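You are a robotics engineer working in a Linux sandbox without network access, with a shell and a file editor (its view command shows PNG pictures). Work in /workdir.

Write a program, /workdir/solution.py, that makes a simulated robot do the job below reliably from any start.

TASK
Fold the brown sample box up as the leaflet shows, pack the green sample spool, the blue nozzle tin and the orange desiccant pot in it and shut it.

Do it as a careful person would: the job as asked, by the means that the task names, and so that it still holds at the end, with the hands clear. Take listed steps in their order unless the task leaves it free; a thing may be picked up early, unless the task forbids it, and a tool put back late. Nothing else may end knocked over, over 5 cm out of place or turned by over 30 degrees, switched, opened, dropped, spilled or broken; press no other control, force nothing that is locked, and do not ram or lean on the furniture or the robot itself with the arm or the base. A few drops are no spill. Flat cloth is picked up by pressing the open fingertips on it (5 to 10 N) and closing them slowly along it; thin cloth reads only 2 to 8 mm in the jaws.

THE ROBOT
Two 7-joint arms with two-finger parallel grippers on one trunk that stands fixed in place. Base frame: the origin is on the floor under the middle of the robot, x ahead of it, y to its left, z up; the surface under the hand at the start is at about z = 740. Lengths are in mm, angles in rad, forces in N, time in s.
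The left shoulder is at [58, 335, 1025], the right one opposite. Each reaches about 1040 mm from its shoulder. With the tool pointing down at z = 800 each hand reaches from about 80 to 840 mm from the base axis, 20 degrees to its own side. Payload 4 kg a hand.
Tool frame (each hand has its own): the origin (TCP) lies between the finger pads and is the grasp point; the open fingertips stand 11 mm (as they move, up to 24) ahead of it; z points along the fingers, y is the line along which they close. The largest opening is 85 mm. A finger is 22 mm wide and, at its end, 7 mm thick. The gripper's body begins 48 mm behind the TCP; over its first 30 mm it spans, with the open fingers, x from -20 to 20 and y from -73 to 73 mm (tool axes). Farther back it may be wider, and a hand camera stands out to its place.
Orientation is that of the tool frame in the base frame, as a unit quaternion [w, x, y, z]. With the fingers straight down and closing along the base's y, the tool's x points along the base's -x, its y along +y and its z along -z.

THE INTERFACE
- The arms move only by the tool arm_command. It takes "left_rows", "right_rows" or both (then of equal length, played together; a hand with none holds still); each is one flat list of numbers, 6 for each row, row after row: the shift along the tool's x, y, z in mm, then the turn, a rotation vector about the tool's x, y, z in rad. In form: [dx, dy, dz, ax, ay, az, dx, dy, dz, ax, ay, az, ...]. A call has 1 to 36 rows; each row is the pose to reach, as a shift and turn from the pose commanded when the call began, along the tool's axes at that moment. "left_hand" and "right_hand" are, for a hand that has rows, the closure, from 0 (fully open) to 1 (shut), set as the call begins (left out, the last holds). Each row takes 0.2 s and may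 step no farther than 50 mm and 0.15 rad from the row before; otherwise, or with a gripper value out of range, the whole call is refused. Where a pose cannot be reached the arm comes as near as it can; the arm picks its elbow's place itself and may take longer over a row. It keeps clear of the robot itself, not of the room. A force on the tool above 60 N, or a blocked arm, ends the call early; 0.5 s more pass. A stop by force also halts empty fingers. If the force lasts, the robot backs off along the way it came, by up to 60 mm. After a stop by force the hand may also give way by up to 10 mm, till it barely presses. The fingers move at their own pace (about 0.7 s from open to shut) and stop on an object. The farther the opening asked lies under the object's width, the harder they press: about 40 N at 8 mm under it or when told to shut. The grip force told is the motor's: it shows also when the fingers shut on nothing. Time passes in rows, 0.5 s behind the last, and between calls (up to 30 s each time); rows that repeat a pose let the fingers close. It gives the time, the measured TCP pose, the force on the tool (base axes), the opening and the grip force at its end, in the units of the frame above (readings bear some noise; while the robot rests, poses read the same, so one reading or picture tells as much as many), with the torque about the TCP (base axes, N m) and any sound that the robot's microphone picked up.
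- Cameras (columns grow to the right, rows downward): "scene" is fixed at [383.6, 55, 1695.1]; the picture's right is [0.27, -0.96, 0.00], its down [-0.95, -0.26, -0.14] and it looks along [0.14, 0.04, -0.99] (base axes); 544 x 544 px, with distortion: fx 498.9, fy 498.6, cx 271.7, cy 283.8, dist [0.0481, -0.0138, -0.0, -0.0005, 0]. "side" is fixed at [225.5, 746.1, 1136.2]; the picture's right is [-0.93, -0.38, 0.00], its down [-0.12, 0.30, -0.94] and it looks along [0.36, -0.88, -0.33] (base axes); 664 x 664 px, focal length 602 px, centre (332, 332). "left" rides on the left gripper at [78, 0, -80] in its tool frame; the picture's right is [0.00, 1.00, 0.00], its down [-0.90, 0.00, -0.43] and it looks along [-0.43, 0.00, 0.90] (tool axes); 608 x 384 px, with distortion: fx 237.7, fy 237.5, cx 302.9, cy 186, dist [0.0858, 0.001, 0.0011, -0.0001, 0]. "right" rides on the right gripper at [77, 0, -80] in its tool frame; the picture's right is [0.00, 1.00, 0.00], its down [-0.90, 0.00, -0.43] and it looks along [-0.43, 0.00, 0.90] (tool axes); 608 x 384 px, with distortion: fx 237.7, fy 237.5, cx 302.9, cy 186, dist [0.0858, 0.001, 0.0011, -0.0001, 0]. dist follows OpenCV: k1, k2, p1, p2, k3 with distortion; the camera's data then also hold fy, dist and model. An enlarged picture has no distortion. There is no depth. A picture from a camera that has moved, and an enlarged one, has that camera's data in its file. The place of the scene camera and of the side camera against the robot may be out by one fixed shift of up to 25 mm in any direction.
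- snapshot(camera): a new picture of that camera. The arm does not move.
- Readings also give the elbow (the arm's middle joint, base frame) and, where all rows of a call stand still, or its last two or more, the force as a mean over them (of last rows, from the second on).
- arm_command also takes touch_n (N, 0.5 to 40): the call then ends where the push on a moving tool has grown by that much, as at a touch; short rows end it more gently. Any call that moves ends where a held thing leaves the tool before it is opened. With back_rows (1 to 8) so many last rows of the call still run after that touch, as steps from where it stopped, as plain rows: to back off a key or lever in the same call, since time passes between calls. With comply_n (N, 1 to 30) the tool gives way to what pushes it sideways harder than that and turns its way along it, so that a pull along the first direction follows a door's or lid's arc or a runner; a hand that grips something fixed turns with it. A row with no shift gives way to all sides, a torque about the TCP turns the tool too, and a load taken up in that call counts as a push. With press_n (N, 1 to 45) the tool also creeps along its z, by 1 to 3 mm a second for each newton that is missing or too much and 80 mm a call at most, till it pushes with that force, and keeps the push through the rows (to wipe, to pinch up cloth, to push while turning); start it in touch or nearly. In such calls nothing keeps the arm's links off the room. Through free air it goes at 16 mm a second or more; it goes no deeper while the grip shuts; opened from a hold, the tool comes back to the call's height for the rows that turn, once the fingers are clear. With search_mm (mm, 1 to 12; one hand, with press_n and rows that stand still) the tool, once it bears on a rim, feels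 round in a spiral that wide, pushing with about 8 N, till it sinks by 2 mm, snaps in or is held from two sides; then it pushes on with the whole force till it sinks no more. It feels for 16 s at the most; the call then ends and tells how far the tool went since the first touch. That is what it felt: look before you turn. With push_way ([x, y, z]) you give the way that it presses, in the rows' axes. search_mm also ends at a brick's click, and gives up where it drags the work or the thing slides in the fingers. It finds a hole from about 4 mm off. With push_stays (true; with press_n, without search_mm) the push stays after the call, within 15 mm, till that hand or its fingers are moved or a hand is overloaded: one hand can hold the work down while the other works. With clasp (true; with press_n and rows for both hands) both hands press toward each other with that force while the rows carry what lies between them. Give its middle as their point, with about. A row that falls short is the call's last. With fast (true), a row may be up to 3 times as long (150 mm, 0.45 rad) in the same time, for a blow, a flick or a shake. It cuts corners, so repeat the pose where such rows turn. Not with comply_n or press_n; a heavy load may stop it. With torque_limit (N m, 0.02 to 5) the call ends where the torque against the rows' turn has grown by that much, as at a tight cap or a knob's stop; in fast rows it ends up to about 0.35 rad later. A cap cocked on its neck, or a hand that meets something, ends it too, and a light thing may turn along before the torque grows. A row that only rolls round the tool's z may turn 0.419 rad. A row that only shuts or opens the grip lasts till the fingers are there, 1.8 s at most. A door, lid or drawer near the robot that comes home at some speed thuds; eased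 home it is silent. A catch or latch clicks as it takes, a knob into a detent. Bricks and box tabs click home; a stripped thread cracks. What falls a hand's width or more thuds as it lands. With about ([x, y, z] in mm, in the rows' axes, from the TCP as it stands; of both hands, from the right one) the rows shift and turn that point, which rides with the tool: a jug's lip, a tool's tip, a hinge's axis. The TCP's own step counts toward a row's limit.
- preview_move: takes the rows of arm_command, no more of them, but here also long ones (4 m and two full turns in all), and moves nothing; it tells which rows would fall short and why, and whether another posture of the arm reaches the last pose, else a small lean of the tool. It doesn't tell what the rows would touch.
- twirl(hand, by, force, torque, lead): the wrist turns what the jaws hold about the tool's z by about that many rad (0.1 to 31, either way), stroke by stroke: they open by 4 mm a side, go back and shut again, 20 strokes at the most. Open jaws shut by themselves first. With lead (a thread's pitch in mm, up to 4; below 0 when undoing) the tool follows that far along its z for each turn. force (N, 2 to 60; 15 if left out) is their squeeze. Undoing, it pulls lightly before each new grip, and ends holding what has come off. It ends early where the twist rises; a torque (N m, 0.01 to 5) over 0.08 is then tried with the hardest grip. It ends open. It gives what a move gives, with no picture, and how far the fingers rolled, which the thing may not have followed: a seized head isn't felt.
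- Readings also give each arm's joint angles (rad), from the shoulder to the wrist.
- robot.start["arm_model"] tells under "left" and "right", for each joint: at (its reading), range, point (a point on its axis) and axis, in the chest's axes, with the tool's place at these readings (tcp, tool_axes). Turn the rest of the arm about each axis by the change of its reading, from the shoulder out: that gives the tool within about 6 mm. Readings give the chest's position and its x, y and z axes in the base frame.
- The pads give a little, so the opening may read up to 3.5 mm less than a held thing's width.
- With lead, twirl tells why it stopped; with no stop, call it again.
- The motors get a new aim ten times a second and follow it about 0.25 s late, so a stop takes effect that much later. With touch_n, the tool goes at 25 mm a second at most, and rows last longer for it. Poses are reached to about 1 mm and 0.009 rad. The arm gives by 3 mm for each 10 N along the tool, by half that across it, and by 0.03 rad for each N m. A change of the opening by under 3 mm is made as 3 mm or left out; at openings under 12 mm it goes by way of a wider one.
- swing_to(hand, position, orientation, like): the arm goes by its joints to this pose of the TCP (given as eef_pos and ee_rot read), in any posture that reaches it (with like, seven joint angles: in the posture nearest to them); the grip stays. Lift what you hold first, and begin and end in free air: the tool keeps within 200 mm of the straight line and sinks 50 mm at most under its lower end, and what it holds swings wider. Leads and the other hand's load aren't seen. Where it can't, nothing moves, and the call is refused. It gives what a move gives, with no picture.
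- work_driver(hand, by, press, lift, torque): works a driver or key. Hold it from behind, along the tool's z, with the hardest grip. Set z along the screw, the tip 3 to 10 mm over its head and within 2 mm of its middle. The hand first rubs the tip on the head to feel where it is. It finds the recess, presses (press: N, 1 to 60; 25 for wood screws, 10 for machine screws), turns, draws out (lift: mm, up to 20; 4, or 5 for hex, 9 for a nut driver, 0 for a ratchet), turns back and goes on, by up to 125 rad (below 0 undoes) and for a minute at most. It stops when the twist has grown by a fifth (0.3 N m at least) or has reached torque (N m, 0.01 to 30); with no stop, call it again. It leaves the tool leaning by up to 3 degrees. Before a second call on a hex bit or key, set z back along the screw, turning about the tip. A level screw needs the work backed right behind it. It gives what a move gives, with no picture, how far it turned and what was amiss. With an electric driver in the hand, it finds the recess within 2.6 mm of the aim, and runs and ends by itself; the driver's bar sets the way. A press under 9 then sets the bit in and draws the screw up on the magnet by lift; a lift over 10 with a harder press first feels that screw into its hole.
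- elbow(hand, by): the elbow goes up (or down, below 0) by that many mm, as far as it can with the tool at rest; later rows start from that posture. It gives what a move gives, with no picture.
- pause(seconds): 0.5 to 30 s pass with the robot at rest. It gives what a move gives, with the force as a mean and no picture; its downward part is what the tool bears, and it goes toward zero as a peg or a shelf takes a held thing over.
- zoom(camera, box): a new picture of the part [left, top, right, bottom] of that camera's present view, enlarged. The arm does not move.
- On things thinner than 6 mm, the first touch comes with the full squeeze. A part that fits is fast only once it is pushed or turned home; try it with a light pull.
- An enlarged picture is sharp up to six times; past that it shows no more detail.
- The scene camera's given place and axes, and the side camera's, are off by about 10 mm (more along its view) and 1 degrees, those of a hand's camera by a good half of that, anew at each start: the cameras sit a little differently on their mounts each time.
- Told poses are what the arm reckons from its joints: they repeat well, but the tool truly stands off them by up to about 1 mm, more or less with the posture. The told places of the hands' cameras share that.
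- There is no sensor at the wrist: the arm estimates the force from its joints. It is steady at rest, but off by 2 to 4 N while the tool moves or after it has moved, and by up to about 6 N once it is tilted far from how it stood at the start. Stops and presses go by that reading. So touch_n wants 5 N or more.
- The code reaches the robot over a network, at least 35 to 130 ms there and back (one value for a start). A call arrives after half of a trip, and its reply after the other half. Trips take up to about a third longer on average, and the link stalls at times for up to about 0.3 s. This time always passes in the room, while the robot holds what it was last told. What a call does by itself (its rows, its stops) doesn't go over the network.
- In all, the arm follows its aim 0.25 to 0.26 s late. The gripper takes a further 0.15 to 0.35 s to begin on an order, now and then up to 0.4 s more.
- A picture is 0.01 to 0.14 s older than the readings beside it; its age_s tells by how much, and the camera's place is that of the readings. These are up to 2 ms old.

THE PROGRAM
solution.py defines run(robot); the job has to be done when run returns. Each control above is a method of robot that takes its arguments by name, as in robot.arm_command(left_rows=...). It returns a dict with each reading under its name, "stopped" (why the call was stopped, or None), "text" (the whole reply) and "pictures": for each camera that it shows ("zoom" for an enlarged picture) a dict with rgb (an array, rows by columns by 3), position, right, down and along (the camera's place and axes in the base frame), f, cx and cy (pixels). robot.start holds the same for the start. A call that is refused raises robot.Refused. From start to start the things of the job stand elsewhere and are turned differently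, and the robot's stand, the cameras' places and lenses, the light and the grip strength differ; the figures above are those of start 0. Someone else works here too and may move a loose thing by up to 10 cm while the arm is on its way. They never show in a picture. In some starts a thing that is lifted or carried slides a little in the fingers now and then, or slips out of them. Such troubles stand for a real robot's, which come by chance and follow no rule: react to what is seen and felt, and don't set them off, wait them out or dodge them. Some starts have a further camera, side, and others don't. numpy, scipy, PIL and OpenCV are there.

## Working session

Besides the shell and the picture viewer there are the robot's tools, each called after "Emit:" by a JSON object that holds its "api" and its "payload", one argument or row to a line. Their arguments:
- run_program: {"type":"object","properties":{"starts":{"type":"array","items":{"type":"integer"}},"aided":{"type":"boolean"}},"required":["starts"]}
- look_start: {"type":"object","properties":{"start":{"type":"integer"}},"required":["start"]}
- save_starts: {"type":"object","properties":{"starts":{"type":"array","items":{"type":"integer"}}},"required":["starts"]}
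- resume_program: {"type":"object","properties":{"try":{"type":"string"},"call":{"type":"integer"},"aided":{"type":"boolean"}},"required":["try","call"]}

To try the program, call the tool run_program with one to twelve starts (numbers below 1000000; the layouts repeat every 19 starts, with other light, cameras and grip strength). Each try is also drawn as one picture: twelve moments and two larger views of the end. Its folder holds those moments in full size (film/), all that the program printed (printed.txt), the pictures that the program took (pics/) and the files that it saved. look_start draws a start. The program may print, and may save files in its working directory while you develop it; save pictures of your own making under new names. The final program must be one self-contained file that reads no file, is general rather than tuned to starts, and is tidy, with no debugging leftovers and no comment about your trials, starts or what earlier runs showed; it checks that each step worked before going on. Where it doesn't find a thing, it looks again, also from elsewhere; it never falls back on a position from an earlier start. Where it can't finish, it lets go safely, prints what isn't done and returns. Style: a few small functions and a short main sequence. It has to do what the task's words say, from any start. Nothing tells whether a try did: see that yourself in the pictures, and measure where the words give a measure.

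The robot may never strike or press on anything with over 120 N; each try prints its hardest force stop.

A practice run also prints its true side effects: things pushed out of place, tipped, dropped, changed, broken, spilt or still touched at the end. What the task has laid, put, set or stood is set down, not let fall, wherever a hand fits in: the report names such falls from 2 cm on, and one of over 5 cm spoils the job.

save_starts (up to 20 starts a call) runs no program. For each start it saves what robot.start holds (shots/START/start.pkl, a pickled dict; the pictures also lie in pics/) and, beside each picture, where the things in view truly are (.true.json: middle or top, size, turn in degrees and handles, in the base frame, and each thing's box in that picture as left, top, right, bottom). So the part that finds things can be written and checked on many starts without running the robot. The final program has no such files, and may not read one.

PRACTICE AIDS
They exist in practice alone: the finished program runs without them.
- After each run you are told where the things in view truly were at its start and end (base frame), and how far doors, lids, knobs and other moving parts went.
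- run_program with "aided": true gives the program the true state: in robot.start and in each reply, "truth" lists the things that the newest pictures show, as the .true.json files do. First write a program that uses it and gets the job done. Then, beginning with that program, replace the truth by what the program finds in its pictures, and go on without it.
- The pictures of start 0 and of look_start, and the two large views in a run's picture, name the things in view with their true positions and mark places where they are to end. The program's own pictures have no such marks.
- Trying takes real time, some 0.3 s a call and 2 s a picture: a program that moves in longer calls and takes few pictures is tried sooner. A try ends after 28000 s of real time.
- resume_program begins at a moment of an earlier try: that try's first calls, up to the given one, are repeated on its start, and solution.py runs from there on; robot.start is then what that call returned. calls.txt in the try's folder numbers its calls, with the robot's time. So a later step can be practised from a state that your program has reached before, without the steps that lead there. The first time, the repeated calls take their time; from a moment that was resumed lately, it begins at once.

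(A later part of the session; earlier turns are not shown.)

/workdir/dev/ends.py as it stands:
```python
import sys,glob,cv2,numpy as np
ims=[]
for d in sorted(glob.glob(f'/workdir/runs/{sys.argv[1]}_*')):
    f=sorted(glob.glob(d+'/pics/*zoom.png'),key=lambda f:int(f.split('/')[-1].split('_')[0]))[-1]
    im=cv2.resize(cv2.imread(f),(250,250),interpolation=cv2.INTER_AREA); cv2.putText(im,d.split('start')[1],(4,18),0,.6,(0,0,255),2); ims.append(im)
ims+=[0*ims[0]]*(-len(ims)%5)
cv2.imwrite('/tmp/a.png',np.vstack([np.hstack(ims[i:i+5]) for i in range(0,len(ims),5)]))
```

```bash
cd /workdir; cat dev/build.sh; cat parts/e_main.py; python3 dev/ends.py 115
```

```text
#!/bin/bash
# concatenates the parts into the self-contained program
cd /workdir; python3 - <<'P'
import glob
open('solution.py','w').write('\n\n'.join(open(f).read() for f in sorted(glob.glob('parts/*.py'))))
P
python3 -c "import solution" && wc solution.py
# ---------------------------------------------------------------- moving things

class Solo:
    """A step for one hand.  Making it plans it."""
    bends = {}

    def __init__(self, scene, options, but=None):
        self.scene, self.arms = scene, scene.arms
        plan = next(filter(scene.allows, ranked(options, scene.obstacles(but))[:30]), None)
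        if not plan:
            raise Trouble('no hand can get there')
        self.cost, self.hand, self.choice, self.path = plan[:4]

    def end(self):
        self.arms.park(self.hand)


def grasp(frame, width, tall, heading, lean):
    """The pose of jaws that hold an item, so wide and so tall, that stands in this frame."""
    up = 5 + FINGER * abs(sin(lean)) - drawback(width)
    aside = (up - tall / 2) * np.tan(np.radians(lean))
    return frame.pose([*aside * unit(heading), up], heading, lean * unit(heading))


def walls(box):
    """Small balls that cover the tray's walls."""
    corners = [(44, 69), (91.5, 66), (91.5, -66), (-91.5, -66), (-91.5, 66), (-44, 69)]
    rim = refine(np.pad(corners, [(0, 0), (0, 4)]), 8)[:, :3]
    return [[*box.world(point + [0, 0, z]), 3] for point in rim for z in (10, 25, 40)]


def carry_ways(scene, name, width):
    """Ways to carry an item that is held by this width, each with what speaks against it, as points in the box frame.

    The best leads round the tray and in at its open back, for what falls on a wall tips over.
    An oblong item that can only be had by its sides is set down behind the tray, to be taken anew.
    """
    size, place = ITEMS[name][:2]
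    x, y, _ = scene.box.local(scene.items[name].origin)
    if width != size[0]:
        return [(40, [(0, 115)])]
    if scene.packed(name):
        return [(0, [place])]
    gate = np.clip(place[0], -8, 8)
    return [(7, [place]), (0, [(np.copysign(135, x), 115)] * int(y < 100) + [(gate, 115), (gate, 25), place])]


class Pack(Solo):
    """Picks an item up and sets it down at its place in the tray."""

    def __init__(self, scene, name, steady):
        self.name, self.item, self.steady, size = name, scene.items[name], steady, ITEMS[name].size
        self.slack = 12 if scene.packed(name) else 22
        obstacles, options = np.array(scene.balls(set(scene.items) - {name}) + walls(scene.box)), []
        for heading, lean in itertools.product(range(0, 360, 15 if size[0] == size[1] else 90), (0, -12, 12, -24, 24)):
            width = size[heading % 180 == 0]
            pick = grasp(self.item, width, size[2], heading, lean)
            balls = arm_balls('left', np.array([pick, raised(pick, 30)]), width + self.slack)
            room = gap(balls, obstacles[:, :3], obstacles[:, 3])
            if room <= -4:
                continue
            for (cost, points), turn in itertools.product(carry_ways(scene, name, width), (0, 180)):
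                put = grasp(scene.box.part(*points[-1], turn - heading), width, size[2], heading, lean)
                put[2:4] = put[2] + 3, pick[3] + wrap(put[3] - pick[3])
                carry = np.linspace(raised(pick, pick[2] + 49), raised(put, pick[2] + 49), len(points) + 1)
                carry[1:-1, :2] = scene.box.world(np.pad(points, [(0, 0), (0, 1)]))[:-1, :2]
                options.append((cost + abs(put[3] - pick[3]) / 90 + max(0, 8 - room) * 2, width, [pick, *carry, put]))
        super().__init__(scene, options, name)
        self.width = self.choice

    def begin(self):
        """Hovers over the item and makes sure of it with the hand's camera; steady, it has been seen there twice."""
        self.arms.enter(self.hand, self.path[0], self.width + self.slack)
        self.arms.move({self.hand: [self.path[1]] * 2})
        item = find_item(self.scene.view(self.hand), ITEMS[self.name], ITEMS[self.name].near, self.item.origin, 14)
        if item and np.linalg.norm(item.origin - self.item.origin) < 11:
            self.path[:2, :3] += (item.origin - self.item.origin) / 2
        elif not self.steady:
            raise Trouble(f'the {self.name} has been moved')

    def holds(self):
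        return abs(self.arms.opening(self.hand) - self.width + 1) < 4

    def work(self):
        pick, up, *way, put = self.path
        self.scene.stowed.discard(self.name)
        self.arms.move({self.hand: [up, pick]})
        self.arms.grip(self.hand, self.width - 6)
        if not self.holds():
            raise Trouble(f'the {self.name} is not in the fingers')
        self.arms.move({self.hand: [up, *way]}, step=30, carrying=True)
        self.scene.confirm()
        self.arms.move({self.hand: [raised(put, put[2] + 8), put]}, step=30, carrying=True)
        if self.width == ITEMS[self.name].size[0]:
            self.scene.stowed.add(self.name)

    def end(self):
        """Lets go; an item that is still up in the fingers goes back to where it stood first."""
        pick, up, *_, put = self.path
        aim = self.arms.aim[self.hand]
        if aim[2] > put[2] + 4 and self.holds():
            with contextlib.suppress(Trouble):
                self.arms.move({self.hand: [raised(aim, up[2]), up, pick]}, step=30)
        self.arms.grip(self.hand, max(self.width + 12, self.arms.opening(self.hand)))
        super().end()

    def done(self):
        return self.scene.placed(self.name)


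class Slide(Solo):
    """Slides the box through these frames: the tray by its front wall, the flat blank under the fingertips."""

    def __init__(self, scene, frames):
        self.goal, self.tray = frames[-1], scene.bends.get('inner wall', 0) > 70
        if self.tray:
            options = [(0., None, [frame.pose([0, -65.6, 15], heading) for frame in frames]) for heading in (0, 180)]
        else:
            options = holder_options(scene.box, [[scene.box.local(frame.world([0, 35, FLOOR])) for frame in frames]])
        super().__init__(scene, options)

    def begin(self):
        self.arms.enter(self.hand, self.path[0], 30 * self.tray)
        self.arms.move({self.hand: [raised(self.path[0], 60)]})
        self.scene.confirm()

    def work(self):
        self.arms.move({self.hand: [raised(self.path[0], 12), self.path[0]]})
        self.arms.grip(self.hand, 0)
        self.scene.box = self.goal
        path = [pressing(self.hand, pose, [0, 0, 0 if self.tray else -15]) for pose in self.path]
        self.arms.move({self.hand: path + [self.path[-1]]}, step=20, carrying=True)

    def end(self):
        self.arms.grip(self.hand, 30 * self.tray)
        super().end()

    def done(self):
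        return self.scene.box.near(self.goal, 30)


class Seat(Solo):
    """Presses the front of the tucked lid down until it lies level."""
    level = False

    def __init__(self, scene):
        super().__init__(scene, holder_options(scene.box, [(0, -30, BACK + 3)]))

    def begin(self):
        self.arms.enter(self.hand, self.path[0])
        self.scene.confirm()

    def work(self):
        self.arms.move({self.hand: [pressing(self.hand, self.path[0], [0, 0, -3])] * 3}, step=15)
        self.level = self.arms.pose(self.hand)[2] < self.path[0][2] + 3

    def done(self):
        return self.level and not self.scene.in_sight


def route(box, x, y, yaw):
    """Frames that lead from the box's to this one, turning about the middle of the open box."""
    start, goal = box.part(0, 100, 0), Frame(x, y, box.yaw + wrap(yaw - box.yaw)).part(0, 100, 0)
    way = np.linspace([*start.origin[:2], start.yaw], [*goal.origin[:2], goal.yaw], 16)
    return [Frame(*values).part(0, -100, 0) for values in way]


def blank_routes(scene):
    """Ways to drag the blank a little, each with what speaks against it."""
    for shift in itertools.product(range(-180, 61, 20), range(-120, 121, 30)):
        x, y = scene.box.origin[:2] + shift
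        if x > scene.top[0, 0] + 95:
            cost = 10 * any(shift) + np.hypot(*shift) / 12 + np.hypot(x - 480, y) / 15
            yield cost, route(scene.box, x, y, scene.box.yaw)


def tray_routes(scene):
    """Ways to turn the tray so that its lid lies to the left, where both hands reach all of it."""
    for x, y, yaw in itertools.product(scene.top[0, 0] + np.arange(80, 300, 25), range(-140, 61, 25), (-12, 0)):
        yield np.hypot(x - min(490, scene.top[1, 0] - 270), y + 30) / 10, route(scene.box, x, y, yaw)


def make_room(scene, steps, routes):
    """Slides the box, if that helps, to where these steps are easiest."""
    trial, rated = copy.copy(scene), []
    trial.arms = None
    for cost, frames in sorted(routes(scene), key=lambda option: option[0]):
        if len(rated) < 4 and scene.passable(frames):
            trial.box = frames[-1]
            trial.items = {name: frame for name, frame in scene.items.items() if not scene.packed(name)}
            try:
                cost += Slide(scene, frames).cost / 2 + sum(kind(trial, *details).cost for kind, *details in steps)
                rated.append((cost, frames))
            except Trouble:
                pass
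    if not rated:
        raise Trouble('there is no place where the hands can do that')
    frames = min(rated, key=lambda option: option[0])[1]
    if not frames[-1].near(scene.box, 1):
        attempt(scene, Slide(scene, frames))


# ---------------------------------------------------------------- the job

TRAY = [(Side, 'left'), (Side, 'right'), (Ears, 'left'), (Ears, 'right'), (Front,), (Lock,)]
LID = [(Wing, 'left'), (Wing, 'right'), (Flap,), (Back,), (Shut,), (Seat,)]


def attempt(scene, step):
    """Does a step, clears the hands and looks whether it has worked."""
    try:
        step.begin()
        step.work()
    except Trouble as trouble:
        print(f'{type(step).__name__}: {trouble}')
    with contextlib.suppress(Trouble):
        step.end()
    scene.arms.park(*HANDS)
    scene.look(step.bends)
    if step.done():
        scene.bends.update(step.bends)
        return True


def work_through(scene, steps, routes):
    """Does these steps in their order, with the box where there is room for them."""
    make_room(scene, steps, routes)
    for index, (kind, *details) in enumerate(steps):
        for _ in range(4):
            try:
                step = kind(scene, *details)
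            except Trouble:
                make_room(scene, steps[index:], routes)
                continue
            if attempt(scene, step):
                break
        else:
            raise Trouble(f'the step {kind.__name__} {" ".join(details)} keeps failing')


def pack(scene, name):
    """Packs an item; if it comes to lie off its place, it is set right as far as the fingers fit in."""
    seen = []
    try:
        while not scene.placed(name):
            if len(seen) == 6:
                raise Trouble(f'the {name} does not get to its place')
            seen.append(scene.items.get(name) or scene.search(name))
            attempt(scene, Pack(scene, name, any(seen[-1].near(frame, 4) for frame in seen[:-1])))
    except Trouble:
        if not scene.packed(name):
            raise


def shortfall(scene):
    """What is not done."""
    done = {'folding the tray': scene.bends.get('inner wall', 0) > 78,
            **{f'packing the {name}': scene.packed(name) for name in ITEMS},
            'shutting the lid': scene.bends.get('lid', 0) > 78}
    return ', '.join(part for part in done if not done[part])


def run(robot):
    arms = Arms(robot)
    scene = Scene(arms)
    try:
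        arms.park(*HANDS)
        scene.survey()
        work_through(scene, TRAY, blank_routes)
        for name in (SPOOL, TIN, POT):
            pack(scene, name)
        work_through(scene, LID, tray_routes)
        print('The box is folded, packed and shut.')
    except (Trouble, robot.Refused) as trouble:
        with contextlib.suppress(Trouble):
            arms.park(*HANDS)
        print(f'Stopped, as {trouble}. Not done: {shortfall(scene)}.')
```

```bash
cd /workdir; cat parts/c_zscene.py; ls runs | tail -30; ls runs/115_start72 runs/115_start72/pics
```

```text
# ---------------------------------------------------------------- the scene

class Scene:
    """Where the box and the items are, how the box is folded, and where the table is clear."""

    def __init__(self, arms):
        self.arms, self.lenses = arms, {camera: Lens() for camera in ('scene', *HANDS)}
        self.box = Frame(520, 0, 0)     # the search begins in the middle of the hands' reach
        self.bends, self.top, self.items, self.in_sight, self.stowed = {}, None, {}, {}, set()

    def view(self, camera):
        return View(self.arms.robot.snapshot(camera=camera)['pictures'][camera], self.lenses[camera])

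    def close_up(self, wide):
        """The box, enlarged out of the scene camera's view."""
        pixels = wide.pixels(self.box.world(np.vstack([self.corners(), self.corners() * [1, 1, 0]])))
        half = np.clip(np.ptp(pixels, axis=0).max() / 2 + 22, len(wide.known) / 5.7, len(wide.known) / 2 - 1)
        middle = np.clip((pixels.min(0) + pixels.max(0)) / 2, half, len(wide.known) - half)
        reply = self.arms.robot.zoom(camera='scene', box=np.r_[middle - half, middle + half].astype(int).tolist())
        return View(reply['pictures']['zoom'], self.lenses['scene'])

    def hand_views(self, hand, target):
        """Pictures of a place from two spots and from opposite sides, which tell the hand camera's errors."""
        toward = target[:2] - SHOULDER[hand][:2]
        spot = SHOULDER[hand][:2] + toward * min(1, 580 / np.linalg.norm(toward))
        now, views = self.arms.aim[hand][3], []
        poses = sorted((unwound(hand, np.r_[spot, 260, self.box.yaw + heading, 0, 0]) for heading in (0, 180)),
                       key=lambda pose: abs(pose[3] - now))
        for pose in [poses[0] + [*170 * unit(bearing(PARK[hand][:2] - spot)), 0, 0, 0, 0]] + poses:
            self.arms.move({hand: [pose] * 3}, {hand: 85})
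            views.append(self.view(hand))
        self.arms.park(hand)
        return views

    def overview(self):
        """The scene camera's view, with the hands known in it."""
        view = self.view('scene')
        hands = [ball + prism(disc(radius + 5), -radius, radius) for hand, pose in self.arms.aim.items()
                 for ball, radius in zip(arm_balls(hand, pose[None], self.arms.opening(hand))[0], HAND[:, 3])]
        view.known = view.cover(Frame(0, 0, 0), hands)
        return view

    def views(self, target):
        """The overview and, for as long as more are asked for, the hands' views of a place, the fingers known."""
        yield self.overview()
        for hand in HANDS:
            for view in reversed(self.hand_views(hand, target)):
                height, width = view.known.shape
                view.known[height * 3 // 5:, abs(np.linspace(-1, 1, width)) > 0.28] = 1
                yield view

    def corners(self):
        return np.concatenate(list(folded(self.bends).values()), 1).reshape(-1, 3)

    def sighting(self, view, stray, turn=0, aims={}):
        """The frame, near the box's, in which it best covers the card in this view, and how well."""
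        return match(view, brown, folded({**self.bends, **aims}).values(), self.box.origin, stray,
                     self.box.yaw + np.arange(-turn, turn + 1, 4))

    def locate(self, view, stray, turn, aims={}):
        """The box's frame as this view shows it, or None."""
        frame, score = self.sighting(view, stray, turn, aims)
        return fit_box([view], frame, {**self.bends, **aims}) if score > 0.3 else None

    def survey(self):
        """Finds the flat blank, and on it the errors of all cameras; then the items and the clear part of the table."""
        for _ in range(3):
            wide = self.overview()
            rough = self.box = self.locate(wide, 300, 180) or self.box
            close = self.close_up(wide)
            views = [view for hand in HANDS for view in self.hand_views(hand, rough.world([0, 90, 0]))]
            self.box = self.locate(views[1], 300, 180) or rough
            self.lenses['scene'].error[3:] += wide.camera()[1] @ (self.box.origin - rough.origin)
            self.box = fit_box([close] + views, self.box, {}, [lens.error for lens in self.lenses.values()])
            if all(self.sighting(view, 4)[1] > 0.75 for view in (close, views[2], views[5])):
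                items = self.find_items(wide, self.box.world([0, 55, 0])[:2] + [[-400], [400]])
                self.top = clear_top(wide, self.box, items)
                return self.look()
            self.lenses = {camera: Lens() for camera in self.lenses}
        raise Trouble('the flat box is not to be found')

    def find_items(self, view, area=None):
        """The items that stand in the oblong between these corners, or on the clear table and a little to its left."""
        area = self.top + [[-10, -10], [0, 120]] if area is None else area
        middle, size = Frame(*area.mean(0), 0), np.ptp(area, axis=0)
        view.known = np.maximum(view.known, 1 - view.cover(middle, [prism(oblong(*size), 0, 0)]))
        found = {name: find_item(view, item, item.far, middle.origin, size.max() / 2) for name, item in ITEMS.items()}
        return {name: frame for name, frame in found.items() if frame}

    def search(self, name):
        """Looks again, also with the hands' cameras, for an item that is missing."""
        for view in self.views(self.top.mean(0)):
            found = self.find_items(view)
            if name in found:
                return self.items.setdefault(name, found[name])
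        raise Trouble(f'the {name} is not to be found')

    def look(self, aims={}):
        """Finds the box and the items afresh, and how far the creases named in aims have come toward them."""
        for by_hand, wide in enumerate(self.views(self.box.origin)):
            guess = max(({}, aims), key=lambda shape: self.sighting(wide, 130, 24, shape)[1]) if aims else {}
            box = self.locate(wide, 130, 24, guess) or self.locate(wide, 350, 180, guess)
            if box:
                break
        else:
            raise Trouble('the box is not to be found')
        self.box = box
        close = wide if by_hand else self.close_up(wide)
        self.box = fit_box([close], self.box, {**self.bends, **guess})
        if aims:
            self.bends = fit_bends(close, self.box, self.bends, aims)
            self.box = fit_box([close], self.box, self.bends)
        self.in_sight = {name: frame for name, frame in self.find_items(wide).items()
                         if name not in self.stowed or np.linalg.norm(frame.origin - self.box.origin) < 160}
        self.items = {name: self.box.part(*ITEMS[name].place, 90) for name in self.stowed} | self.in_sight

    def confirm(self):
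        """Makes sure, with a hand about to come down, that the box is still in its place."""
        view = self.view('scene')
        if self.sighting(view, 130, 12)[1] > self.sighting(view, 4)[1] + 0.1:
            raise Trouble('the box has been moved')

    def packed(self, name):
        return name in self.items and all(abs(self.box.local(self.items[name].origin)[:2]) < (75, 52))

    def placed(self, name):
        """Whether the item lies in the tray so that it leaves room for the others and for the lid."""
        (length, width, _), place = ITEMS[name][:2]
        return self.packed(name) and all(abs(self.box.local(self.items[name].origin)[:2] - place) < (8, 18)) and (
            length == width or abs(cos(self.items[name].yaw - self.box.yaw)) < 0.25)

    def balls(self, names):
        """Balls that cover these items."""
        return [[*self.items[name].world([x, 0, size[2] / 2]), size[1] / 2 + 2] for name in names
                for size in [ITEMS[name].size] for x in np.unique(np.array([-0.7, 0.7]) * (size[0] - size[1]))]

    def obstacles(self, but=None):
        """Balls that cover the loose items, and a huge one for all that stands behind the clear part of the table."""
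        loose = [name for name in self.items if name != but and not self.packed(name)]
        return np.array(self.balls(loose) + [[self.top[1, 0] + 9000, 0, 0, 9000]])

    def allows(self, *plans):
        """Whether the robot agrees to these plans; in a scene without arms, steps are only rehearsed."""
        return not self.arms or self.arms.can_follow(*plans)

    def brink(self, point):
        """Whether a finger that feels along the table toward this point might catch on something."""
        (front, right), (_, left) = self.top
        return abs(point[0] - front) < 10 or not right + 32 < point[1] < left - 32

    def passable(self, frames):
        """Whether the box can slide through these frames without running into anything."""
        hull = cv2.convexHull(np.float32(self.corners()[:, :2]))
        (_, right), (back, left) = self.top

        def room(frame):
            x, y, _ = frame.world(np.c_[hull[:, 0], 0 * hull[:, 0, 0]]).T
            to_items = [-cv2.pointPolygonTest(hull, frame.local(ball[:3])[:2], True) - ball[3]
                        for ball in self.obstacles()[:-1]]
            return np.array([back - x.max(), y.min() - right, left - y.max(), *to_items])

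        return np.all([room(frame) for frame in frames] >= np.minimum(room(self.box) - 1, 8))
109_start38
109_start39
109_start44
109_start49
109_start52
109_start55
109_start56
110_start39
111_start39
112_start39
113_start39
114_start57
114_start58
114_start59
114_start60
114_start61
114_start62
114_start63
114_start64
114_start65
114_start66
115_start67
115_start68
115_start69
115_start70
115_start71
115_start72
115_start73
115_start74
115_start75
runs/115_start72:
calls.txt
film
film.png
pics
printed.txt
solution.py

runs/115_start72/pics:
000_left.json
000_left.png
000_right.json
000_right.png
000_scene.json
000_scene.png
000_side.json
000_side.png
003_scene.json
003_scene.png
004_zoom.json
004_zoom.png
006_left.json
006_left.png
008_left.json
008_left.png
012_left.json
012_left.png
016_right.json
016_right.png
018_right.json
018_right.png
022_right.json
022_right.png
024_scene.json
024_scene.png
025_zoom.json
025_zoom.png
036_scene.json
036_scene.png
056_scene.json
056_scene.png
057_zoom.json
057_zoom.png
062_scene.json
062_scene.png
083_scene.json
083_scene.png
084_zoom.json
084_zoom.png
088_scene.json
088_scene.png
106_scene.json
106_scene.png
107_zoom.json
107_zoom.png
111_scene.json
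111_scene.png
128_scene.json
128_scene.png
129_zoom.json
129_zoom.png
133_scene.json
133_scene.png
152_scene.json
152_scene.png
153_zoom.json
153_zoom.png
157_scene.json
157_scene.png
176_scene.json
176_scene.png
177_zoom.json
177_zoom.png
181_left.json
181_left.png
185_scene.json
185_scene.png
189_scene.json
189_scene.png
190_zoom.json
190_zoom.png
194_right.json
194_right.png
198_scene.json
198_scene.png
202_scene.json
202_scene.png
203_zoom.json
203_zoom.png
207_right.json
207_right.png
211_scene.json
211_scene.png
215_scene.json
215_scene.png
216_zoom.json
216_zoom.png
233_scene.json
233_scene.png
239_scene.json
239_scene.png
240_zoom.json
240_zoom.png
244_scene.json
244_scene.png
262_scene.json
262_scene.png
263_zoom.json
263_zoom.png
267_scene.json
267_scene.png
284_scene.json
284_scene.png
285_zoom.json
285_zoom.png
289_scene.json
289_scene.png
306_scene.json
306_scene.png
307_zoom.json
307_zoom.png
313_scene.json
313_scene.png
329_scene.json
329_scene.png
330_zoom.json
330_zoom.png
335_scene.json
335_scene.png
347_scene.json
347_scene.png
348_zoom.json
348_zoom.png
351_scene.json
351_scene.png
353_scene.json
353_scene.png
354_zoom.json
354_zoom.png
357_scene.json
357_scene.png
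359_scene.json
359_scene.png
360_zoom.json
360_zoom.png
363_scene.json
363_scene.png
365_scene.json
365_scene.png
366_zoom.json
366_zoom.png
369_scene.json
369_scene.png
371_scene.json
371_scene.png
372_zoom.json
372_zoom.png
```

View /tmp/a.png

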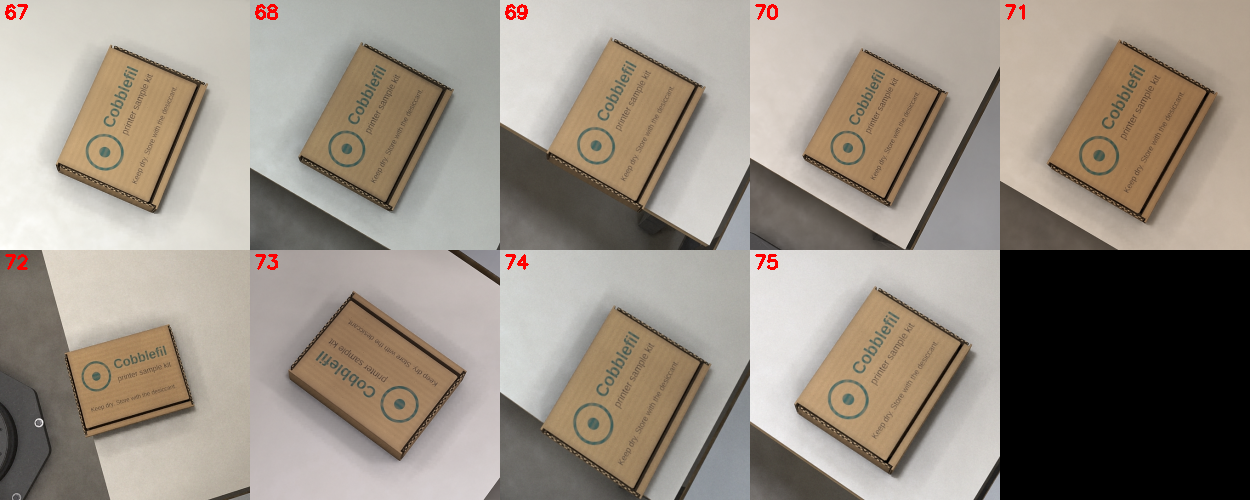

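```bash
cd /workdir; cat runs/115_start72/printed.txt; tail -32 runs/115_start72/calls.txt | cut -c1-170; python3 - <<'P'
from PIL import Image
ims=[Image.open(f'runs/115_start72/pics/{n}.png').convert('RGB').resize((544,544)) for n in ('347_scene','351_scene','348_zoom')]
o=Image.new('RGB',(544*3,544))
for i,m in enumerate(ims):o.paste(m,(544*i,0))
o.save('/tmp/b.png')
P
```

```text
Seat: the box has been moved
Seat: the box has been moved
Seat: the box has been moved
Seat: the box has been moved
Stopped, as the step Seat  keeps failing. Not done: .
311 594.4 s arm_command
312 595.4 s arm_command
313 597.2 s arm_command
314 600.1 s arm_command
315 603.2 s arm_command
316 605.9 s arm_command
317 606.0 s snapshot
318 606.2 s zoom
319 606.6 s preview_move
320 612.0 s arm_command
321 612.0 s snapshot
322 614.8 s arm_command
323 614.9 s snapshot
324 615.1 s zoom
325 615.4 s preview_move
326 618.0 s arm_command
327 618.1 s snapshot
328 620.8 s arm_command
329 620.9 s snapshot
330 621.0 s zoom
331 621.3 s preview_move
332 624.0 s arm_command
333 624.1 s snapshot
334 627.5 s arm_command
335 627.6 s snapshot
336 627.8 s zoom
337 628.0 s preview_move
338 631.3 s arm_command
339 631.4 s snapshot
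340 634.7 s arm_command
341 634.8 s snapshot
342 634.9 s zoom
```

View /tmp/b.png

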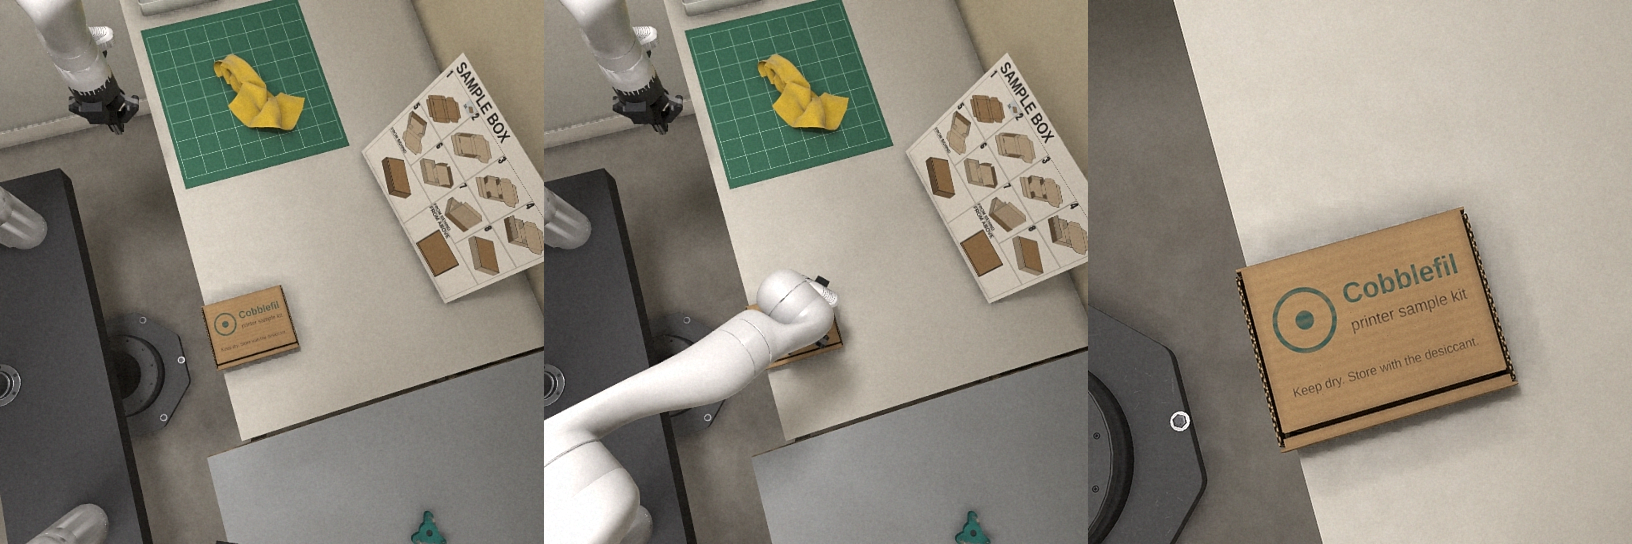

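```bash
cd /workdir; cat dev/ev_confirm.py; grep -n "def match" -A32 parts/c_sight.py; grep -n "confirm" parts/*.py; cat parts/b_arms.py | sed -n 1,260p
```

```text
from looks import *
import json,sys
from multiprocessing import Pool
def cases(run):
    looks=sorted(glob.glob(f'{run}/look*.pkl')); fs=sorted(glob.glob(f'{run}/pics/*.json'))
    fs=[f for f in fs if not f.split('/')[-1].startswith('000')]
    k=-2; out=[]
    for f,g in zip(fs,fs[1:]+['']):
        if f.endswith('scene.json'):
            if g.endswith('zoom.json'): k+=1
            elif 0<=k<len(looks): out.append((f,looks[k]))
    return out
def ev(c):
    f,l=c; a=pickle.load(open(l,'rb'))['after']
    p=json.load(open(f)); p={k:(np.array(v) if isinstance(v,list) else v) for k,v in p.items()}
    p['rgb']=cv2.imread(f[:-4]+'png')[...,::-1]; L=Lens(); L.error,L.white=a['lenses']['scene']; v=View(p,L)
    box=Frame(*a['box']); panels=folded(a['bends']).values(); r=[]
    for sh in ([0,0,0],[12,0,0],[0,-12,0],[30,30,0]):
        o=box.origin+sh
        here=match(v,brown,panels,o,4,[box.yaw])[1]; best=match(v,brown,panels,o,130,box.yaw+np.arange(-12,13,4))[1]
        r.append(best-here)
        if not any(sh): r.append(here)
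    return f[len('/workdir/runs/'):],r
if __name__=='__main__':
    C=[c for run in sorted(glob.glob('/workdir/runs/08[58]_*')) for c in cases(run)]
    R=Pool(8).map(ev,C); A=np.array([r for _,r in R]); print(len(A))
    print(np.percentile(A,[0,5,25,50,75,95,100],axis=0).round(2))
    for f,r in sorted(R,key=lambda x:-x[1][0])[:12]: print(f,np.round(r,2).tolist())
169:def match(view, likeness, solids, middle, stray, yaws):
170-    """The frame within stray of middle in which the solids best cover the likeness, and how well, up to 1."""
171-    reach = max(np.linalg.norm(view.shadow(middle + c) - middle[:2], axis=-1).max() for c in solids) + 30
172-    plan, known = view.plan(likeness, middle, reach + stray)
173-    found = []
174-    for yaw in yaws:
175-        weights = stencil(view, Frame(*middle[:2], yaw), solids, reach)
176-        scores = cv2.matchTemplate(plan * (1 - known), weights, cv2.TM_CCORR)
177-        _, score, _, place = cv2.minMaxLoc(scores)
178-        found.append((Frame(*middle[:2] + GRAIN * np.subtract(place, len(scores) // 2), yaw), score))
179-    return max(found, key=lambda entry: entry[1])
180-
181-
182-def outline_hits(view, frame, panels, reach):
183-    """Points on the box's outline, the outward normal at each in the picture, and where along it the card ends."""
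184-    def across(image, middles, steps):
185-        return sample(image, middles[:, None] + normals[:, None] * np.c_[steps])
186-
187-    points, aheads = [], []
188-    for corners in panels:
189-        for a, b in zip(corners.swapaxes(0, 1), np.roll(corners, -1, 1).swapaxes(0, 1)):
190-            length = np.linalg.norm(b[0] - a[0])
191-            for t in np.arange(3, length - 2, 5):
192-                points.append(a + (b - a) * t / length)
193-                aheads.append(points[-1][0] + (b - a)[0] / length)
194-    points = np.array(points)
195-    faces = view.pixels(frame.world(points))
196-    normals = unit(bearing(view.pixels(frame.world(aheads)) - faces[:, 0]) + 90).T
197-    beside = across(view.cover(frame, panels), faces.mean(1), [-5, -3, 3, 5]) @ [0.5, 0.5, -0.5, -0.5]
198-    normals *= np.sign(beside)[:, None]
199-    outer = np.arange(len(points)), np.einsum('nfk,nk->nf', faces, normals).argmax(1)
200-    steps = np.arange(-reach - 1, reach + 1.1, 0.25)
201-    warm = np.clip(across(view.tones, faces[outer], steps)[..., 0], -0.1, 0.7)
parts/c_zscene.py:117:    def confirm(self):
parts/d_steps.py:60:        self.scene.confirm()
parts/e_main.py:92:        self.scene.confirm()
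parts/e_main.py:125:        self.scene.confirm()
parts/e_main.py:151:        self.scene.confirm()
# ---------------------------------------------------------------- the arms

SHOULDER = {'left': np.array([58., 335., 285.]), 'right': np.array([58., -335., 285.])}
PARK = {'left': np.array([350., 400., 170.]), 'right': np.array([350., -400., 170.])}
UPPER_ARM, FOREARM, WRIST = 420.8, 314.3, 333.5
ELBOW_UP = 0, 0.2, 0, 2.1, 0, 0.9       # the first six joints of a parked arm
TRAVEL = 95.        # the fingertips cross the work at this height
# Balls that cover a hand: place in the tool's axes, from the fingertips, radius, and shift along y as it opens.
HAND = np.array([[x, y * side, -z, radius, share * side] for side in (-1, 1) for x, y, z, radius, share in
                 [(-5, 3, 7, 7, .5), (5, 3, 7, 7, .5), (0, 3, 22, 11, .5), (0, 8, 38, 13, .5), (0, 24, 52, 18, .4),
                  (0, 46, 76, 21, .1), (56, 25, 162, 23, 0)]]
                + [[0, 0, -80, 30, 0], [-36, 0, -116, 24, 0], [80, 0, -108, 24, 0], [52, 0, -130, 14, 0]]
                + [[0, 0, -z, 40, 0] for z in range(115, 270, 30)] + [[0, 0, -300, 46, 0], [0, 0, -WRIST, 50, 0]])
RADII = np.r_[HAND[:, 3], [52, 56, 60, 60, 60, 60, 64, 64]]


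def outreach(hand, poses):
    """From the shoulder to the wrist."""
    return poses[..., :3] - WRIST * tool_axes(poses)[..., 2] - SHOULDER[hand]


def twist(hand, poses):
    """How far the wrist is turned from the middle of its range."""
    return poses[..., 3] - bearing(outreach(hand, poses))


def unwound(hand, path):
    """The path, with the whole turns that keep the wrist nearest to the middle of its range."""
    path = np.array(path, float)
    path[..., 3] -= 360 * np.round(np.mean(twist(hand, path)) / 360)
    return path


def arm_balls(hand, poses, opening=0.):
    """The middles of the balls that cover the hand and its arm, at each pose."""
    out = outreach(hand, poses)
    span = np.linalg.norm(out, axis=1, keepdims=True)
    along = out / span
    side = np.cross([0, 0, 1], along)
    side /= np.linalg.norm(side, axis=1, keepdims=True)
    foot = np.minimum((UPPER_ARM ** 2 - FOREARM ** 2 + span ** 2) / (2 * span), UPPER_ARM)
    swivel = -0.07 * twist(hand, poses)[:, None] - SHOULDER[hand][1] / 48
    elbow = along * foot + np.sqrt(UPPER_ARM ** 2 - foot ** 2) * (
        cos(swivel) * np.cross(along, side) + sin(swivel) * side)
    arm = [out + (elbow - out) * t for t in np.arange(1, 8) / 7] + [elbow * 0.75]
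    places = HAND[:, :3] + np.outer(HAND[:, 4], [0, opening, 0])
    fingers = poses[:, None, :3] + np.einsum('nij,mj->nmi', tool_axes(poses), places)
    return np.concatenate([fingers, SHOULDER[hand] + np.stack(arm, 1)], 1)


def gap(balls, others, radii):
    """The least room between an arm's balls and other balls."""
    a, b = balls.reshape(-1, 3), others.reshape(-1, 3)
    squares = (a * a).sum(1)[:, None] + (b * b).sum(1) - 2 * a @ b.T
    return (np.sqrt(abs(squares)) - np.resize(RADII, len(a))[:, None] - np.resize(radii, len(b))).min()


def compliance(hand, pose):
    """The matrix that tells by how many mm the fingertips give for each newton."""
    out = outreach(hand, pose)
    span = np.linalg.norm(out)
    give = span / 850 * np.outer([0.39, 0, 1], [0.39, 0, 1]) + np.diag([0.74, span / 620, 0])
    return spin(spin(give, bearing(out)).T, bearing(out))


def pressing(hand, pose, force):
    """The aim that makes fingertips at this pose push with this force."""
    return pose + np.r_[compliance(hand, pose) @ force, 0, 0, 0]


def parked(hand, pose):
    """The pose at the side from which the hand comes to this one, and to which it returns."""
    return np.r_[PARK[hand], bearing(PARK[hand] - SHOULDER[hand]) + 0.85 * twist(hand, pose), 0, 0]


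def way_in(hand, pose, height=TRAVEL):
    return [raised(parked(hand, pose), height), raised(pose, height), pose]


class Arms:
    """Moves the hands through poses and keeps the latest readings."""

    def __init__(self, robot):
        self.robot, self.reading, self.clicks, self.aim = robot, robot.start, 0, {}
        for hand, sense in zip(HANDS, (-1, 1)):
            wrist = np.degrees(self.reading[hand + '_joint angles'][6])
            self.aim[hand] = np.array([0, 0, 0, sense * wrist, 0, 0])
            self.aim[hand] = self.pose(hand)

    def pose(self, hand):
        """Where the hand is measured to be."""
        axes = Rotation.from_quat(np.roll(self.reading[hand + '_ee_rot'], -1)).as_matrix()
        tip = self.reading[hand + '_eef_pos'] + TIP * axes[:, 2] - [0, 0, TABLE]
        lean = np.degrees(np.arccos(np.clip(-axes[2, 2], -1, 1))) * unit(bearing(-axes[:, 2]))
        upright = tool_axes([0, 0, 0, 0, *lean]).T @ axes[:, 0]
        near = self.aim[hand][3]
        return np.r_[tip, near + wrap(-bearing(upright) - near), lean]

    def give(self, hand):
        """How far the hand is pushed off its aim: a measure of the force on it."""
        return (self.pose(hand) - self.aim[hand])[:3]

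    def opening(self, hand):
        return self.reading[hand + '_gripper_width']

    def call(self, control, **arguments):
        try:
            self.reading = getattr(self.robot, control)(**arguments)
        except self.robot.Refused as refusal:
            raise Trouble(refusal) from None
        self.clicks += ''.join(re.findall('heard:.*', self.reading['text'])).count('click')
        return self.reading

    def rows(self, hand, poses):
        start, axes = tool_axes(self.aim[hand]), tool_axes(poses)
        shift = poses[:, :3] - TIP * axes[..., 2] - (self.aim[hand][:3] - TIP * start[:, 2])
        return np.c_[shift @ start, Rotation.from_matrix(start.T @ axes).as_rotvec()].ravel().tolist()

    def move(self, paths, openings=None, step=45., carrying=False, **options):
        """Runs each hand through its poses, all in the same calls."""
        paths = {h: refine(np.vstack([self.aim[h], p]), step) for h, p in paths.items()}
        count = max(map(len, paths.values()))
        paths = {h: np.vstack([p] + [p[-1]] * (count - len(p))) for h, p in paths.items()}
        grips = {h + '_hand': 1 - mm / 85 for h, mm in (openings or {}).items()}
        while count:
            turned = np.max([abs(p[:, 3:] - self.aim[h][3:]).sum(1) for h, p in paths.items()], 0)
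            n = min(36, count, *np.flatnonzero(turned > 165))
            rows = {h + '_rows': self.rows(h, p[:n]) for h, p in paths.items()}
            self.call('arm_command', **rows, **grips, **options)
            self.aim.update({h: p[n - 1] for h, p in paths.items()})
            stop = self.reading['stopped'] or ''
            short = re.search(r'(\w+) hand out of reach.*?row (\d+)', self.reading['text'])
            if short and not stop:
                self.aim.update({h: p[int(short[2]) - 1] for h, p in paths.items()}, **{short[1]: self.pose(short[1])})
                raise Trouble('a pose is out of reach')
            if stop:
                self.aim.update({h: self.pose(h) for h in paths})
                if carrying or 'left the tool' not in stop:
                    raise Trouble(stop)
                done = int(re.search(r'row (\d+)', stop)[1]) - 1
                return self.move({h: p[done:] for h, p in paths.items()}, openings, step, **options)
            paths, count = {h: p[n:] for h, p in paths.items()}, count - n

    def grip(self, hand, opening):
        self.move({hand: [self.aim[hand]] * 2}, {hand: opening})

    def wait(self, seconds):
        self.call('pause', seconds=seconds)

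    def away(self, hand):
        return np.linalg.norm(self.aim[hand][:2] - PARK[hand][:2]) > 5

    def park(self, *hands, height=TRAVEL):
        """Lifts the hands and takes them to the sides, one after the other; one that is hindered tries again later."""
        for hand in filter(self.away, hands * 3):
            with contextlib.suppress(Trouble):
                self.move({hand: way_in(hand, self.aim[hand], height)[1::-1]})
                self.settle(hand)
        if any(map(self.away, hands)):
            raise Trouble('a hand cannot get clear')

    def settle(self, hand):
        """Gives a parked arm that has gone over its shoulder, or is off its aim, its usual posture again."""
        joints, axes = self.reading[hand + '_joint angles'], tool_axes(self.aim[hand])
        if joints[1] < 0 or np.linalg.norm(self.give(hand)) > 2.5:
            position = self.aim[hand][:3] - TIP * axes[:, 2] + [0, 0, TABLE]
            orientation = np.roll(Rotation.from_matrix(axes).as_quat(), 1)
            self.call('swing_to', hand=hand, position=position.tolist(), orientation=orientation.tolist(),
                      like=[*ELBOW_UP, joints[6]])

    def can_follow(self, *plans):
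        """Whether the robot finds that parked hands, coming in one after the other, reach all of their plans."""
        ways = [refine(np.array([self.aim[plan.hand], *way_in(plan.hand, plan.path[0], plan.height)]), 400, 60)
                for plan in plans]
        count, rows = sum(map(len, ways)), {}
        for index, (plan, way) in enumerate(zip(plans, ways)):
            way = np.vstack([self.aim[plan.hand]] * sum(map(len, ways[:index])) + [way] + [way[-1]] * 36)[:count]
            steps = np.linspace(0, len(plan.path) - 1, min(36 - count, 16)).round().astype(int) * (plan is plans[-1])
            rows[plan.hand + '_rows'] = self.rows(plan.hand, np.vstack([way, plan.path[steps]]))
        with contextlib.suppress(self.robot.Refused):
            return 'short by' not in self.robot.preview_move(**rows)['text']

    def enter(self, hand, pose, opening=0., height=TRAVEL):
        """Brings a parked hand to above the pose."""
        self.move({hand: way_in(hand, pose, height)[:2]}, {hand: opening})


def strain(hand, path, obstacles):
    """How awkward the path is for this arm; infinite where it can't be done."""
    wrists = outreach(hand, path)
    span = np.linalg.norm(wrists, axis=1)
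    room = gap(arm_balls(hand, path), obstacles[:, :3], obstacles[:, 3])
    if span.max() > 715 or span.min() < 280 or room < 0 or path[:, 0].min() < 200:
        return np.inf
    stretch = span.max() / 200 + max(0, span.max() - 660) ** 2 / 150 + max(0, 200 - wrists[:, 0].min()) ** 2 / 200
    turning = np.linalg.norm(path[:, 4:], axis=1).max() / 3 + (abs(twist(hand, path)).max() / 120) ** 4
    return stretch + turning + max(0, 12 - room)


Plan = namedtuple('Plan', 'cost hand choice path height balls')


def ranked(options, obstacles, height=TRAVEL):
    """Plans for either hand from options, (cost, choice, path), the easiest first."""
    plans = []
    for (cost, choice, path), hand in itertools.product(options, HANDS):
        path = unwound(hand, path)
        cost += strain(hand, path, obstacles)
        if np.isfinite(cost):
            sweep = np.vstack([refine(np.array(way_in(hand, path[0], height)), 45, 30),
                               refine(np.vstack([path[0], path]), 40, 10)])
            plans.append(Plan(cost, hand, choice, path, height, arm_balls(hand, sweep)))
    if not plans:
        raise Trouble('no hand can get there')
    return sorted(plans, key=lambda plan: plan.cost)


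def best_pair(workers, holders, mismatch, least):
    """The working and holding hand that go best together with more than the least room: cost, room and both plans."""
    best = np.inf, 0, None, None
    for work in workers:
        for hold in holders:
            if work.cost + hold.cost >= best[0]:
                break
            cost = work.cost + hold.cost + mismatch(work.choice, hold.path[0])
            if hold.hand != work.hand and cost < best[0]:
                room = gap(work.balls, arm_balls(hold.hand, hold.path), RADII)
                cost += max(0, 35 - room) ** 2 / 40 if room > least else np.inf
                if cost < best[0]:
                    best = cost, room, work, hold
    return best
```

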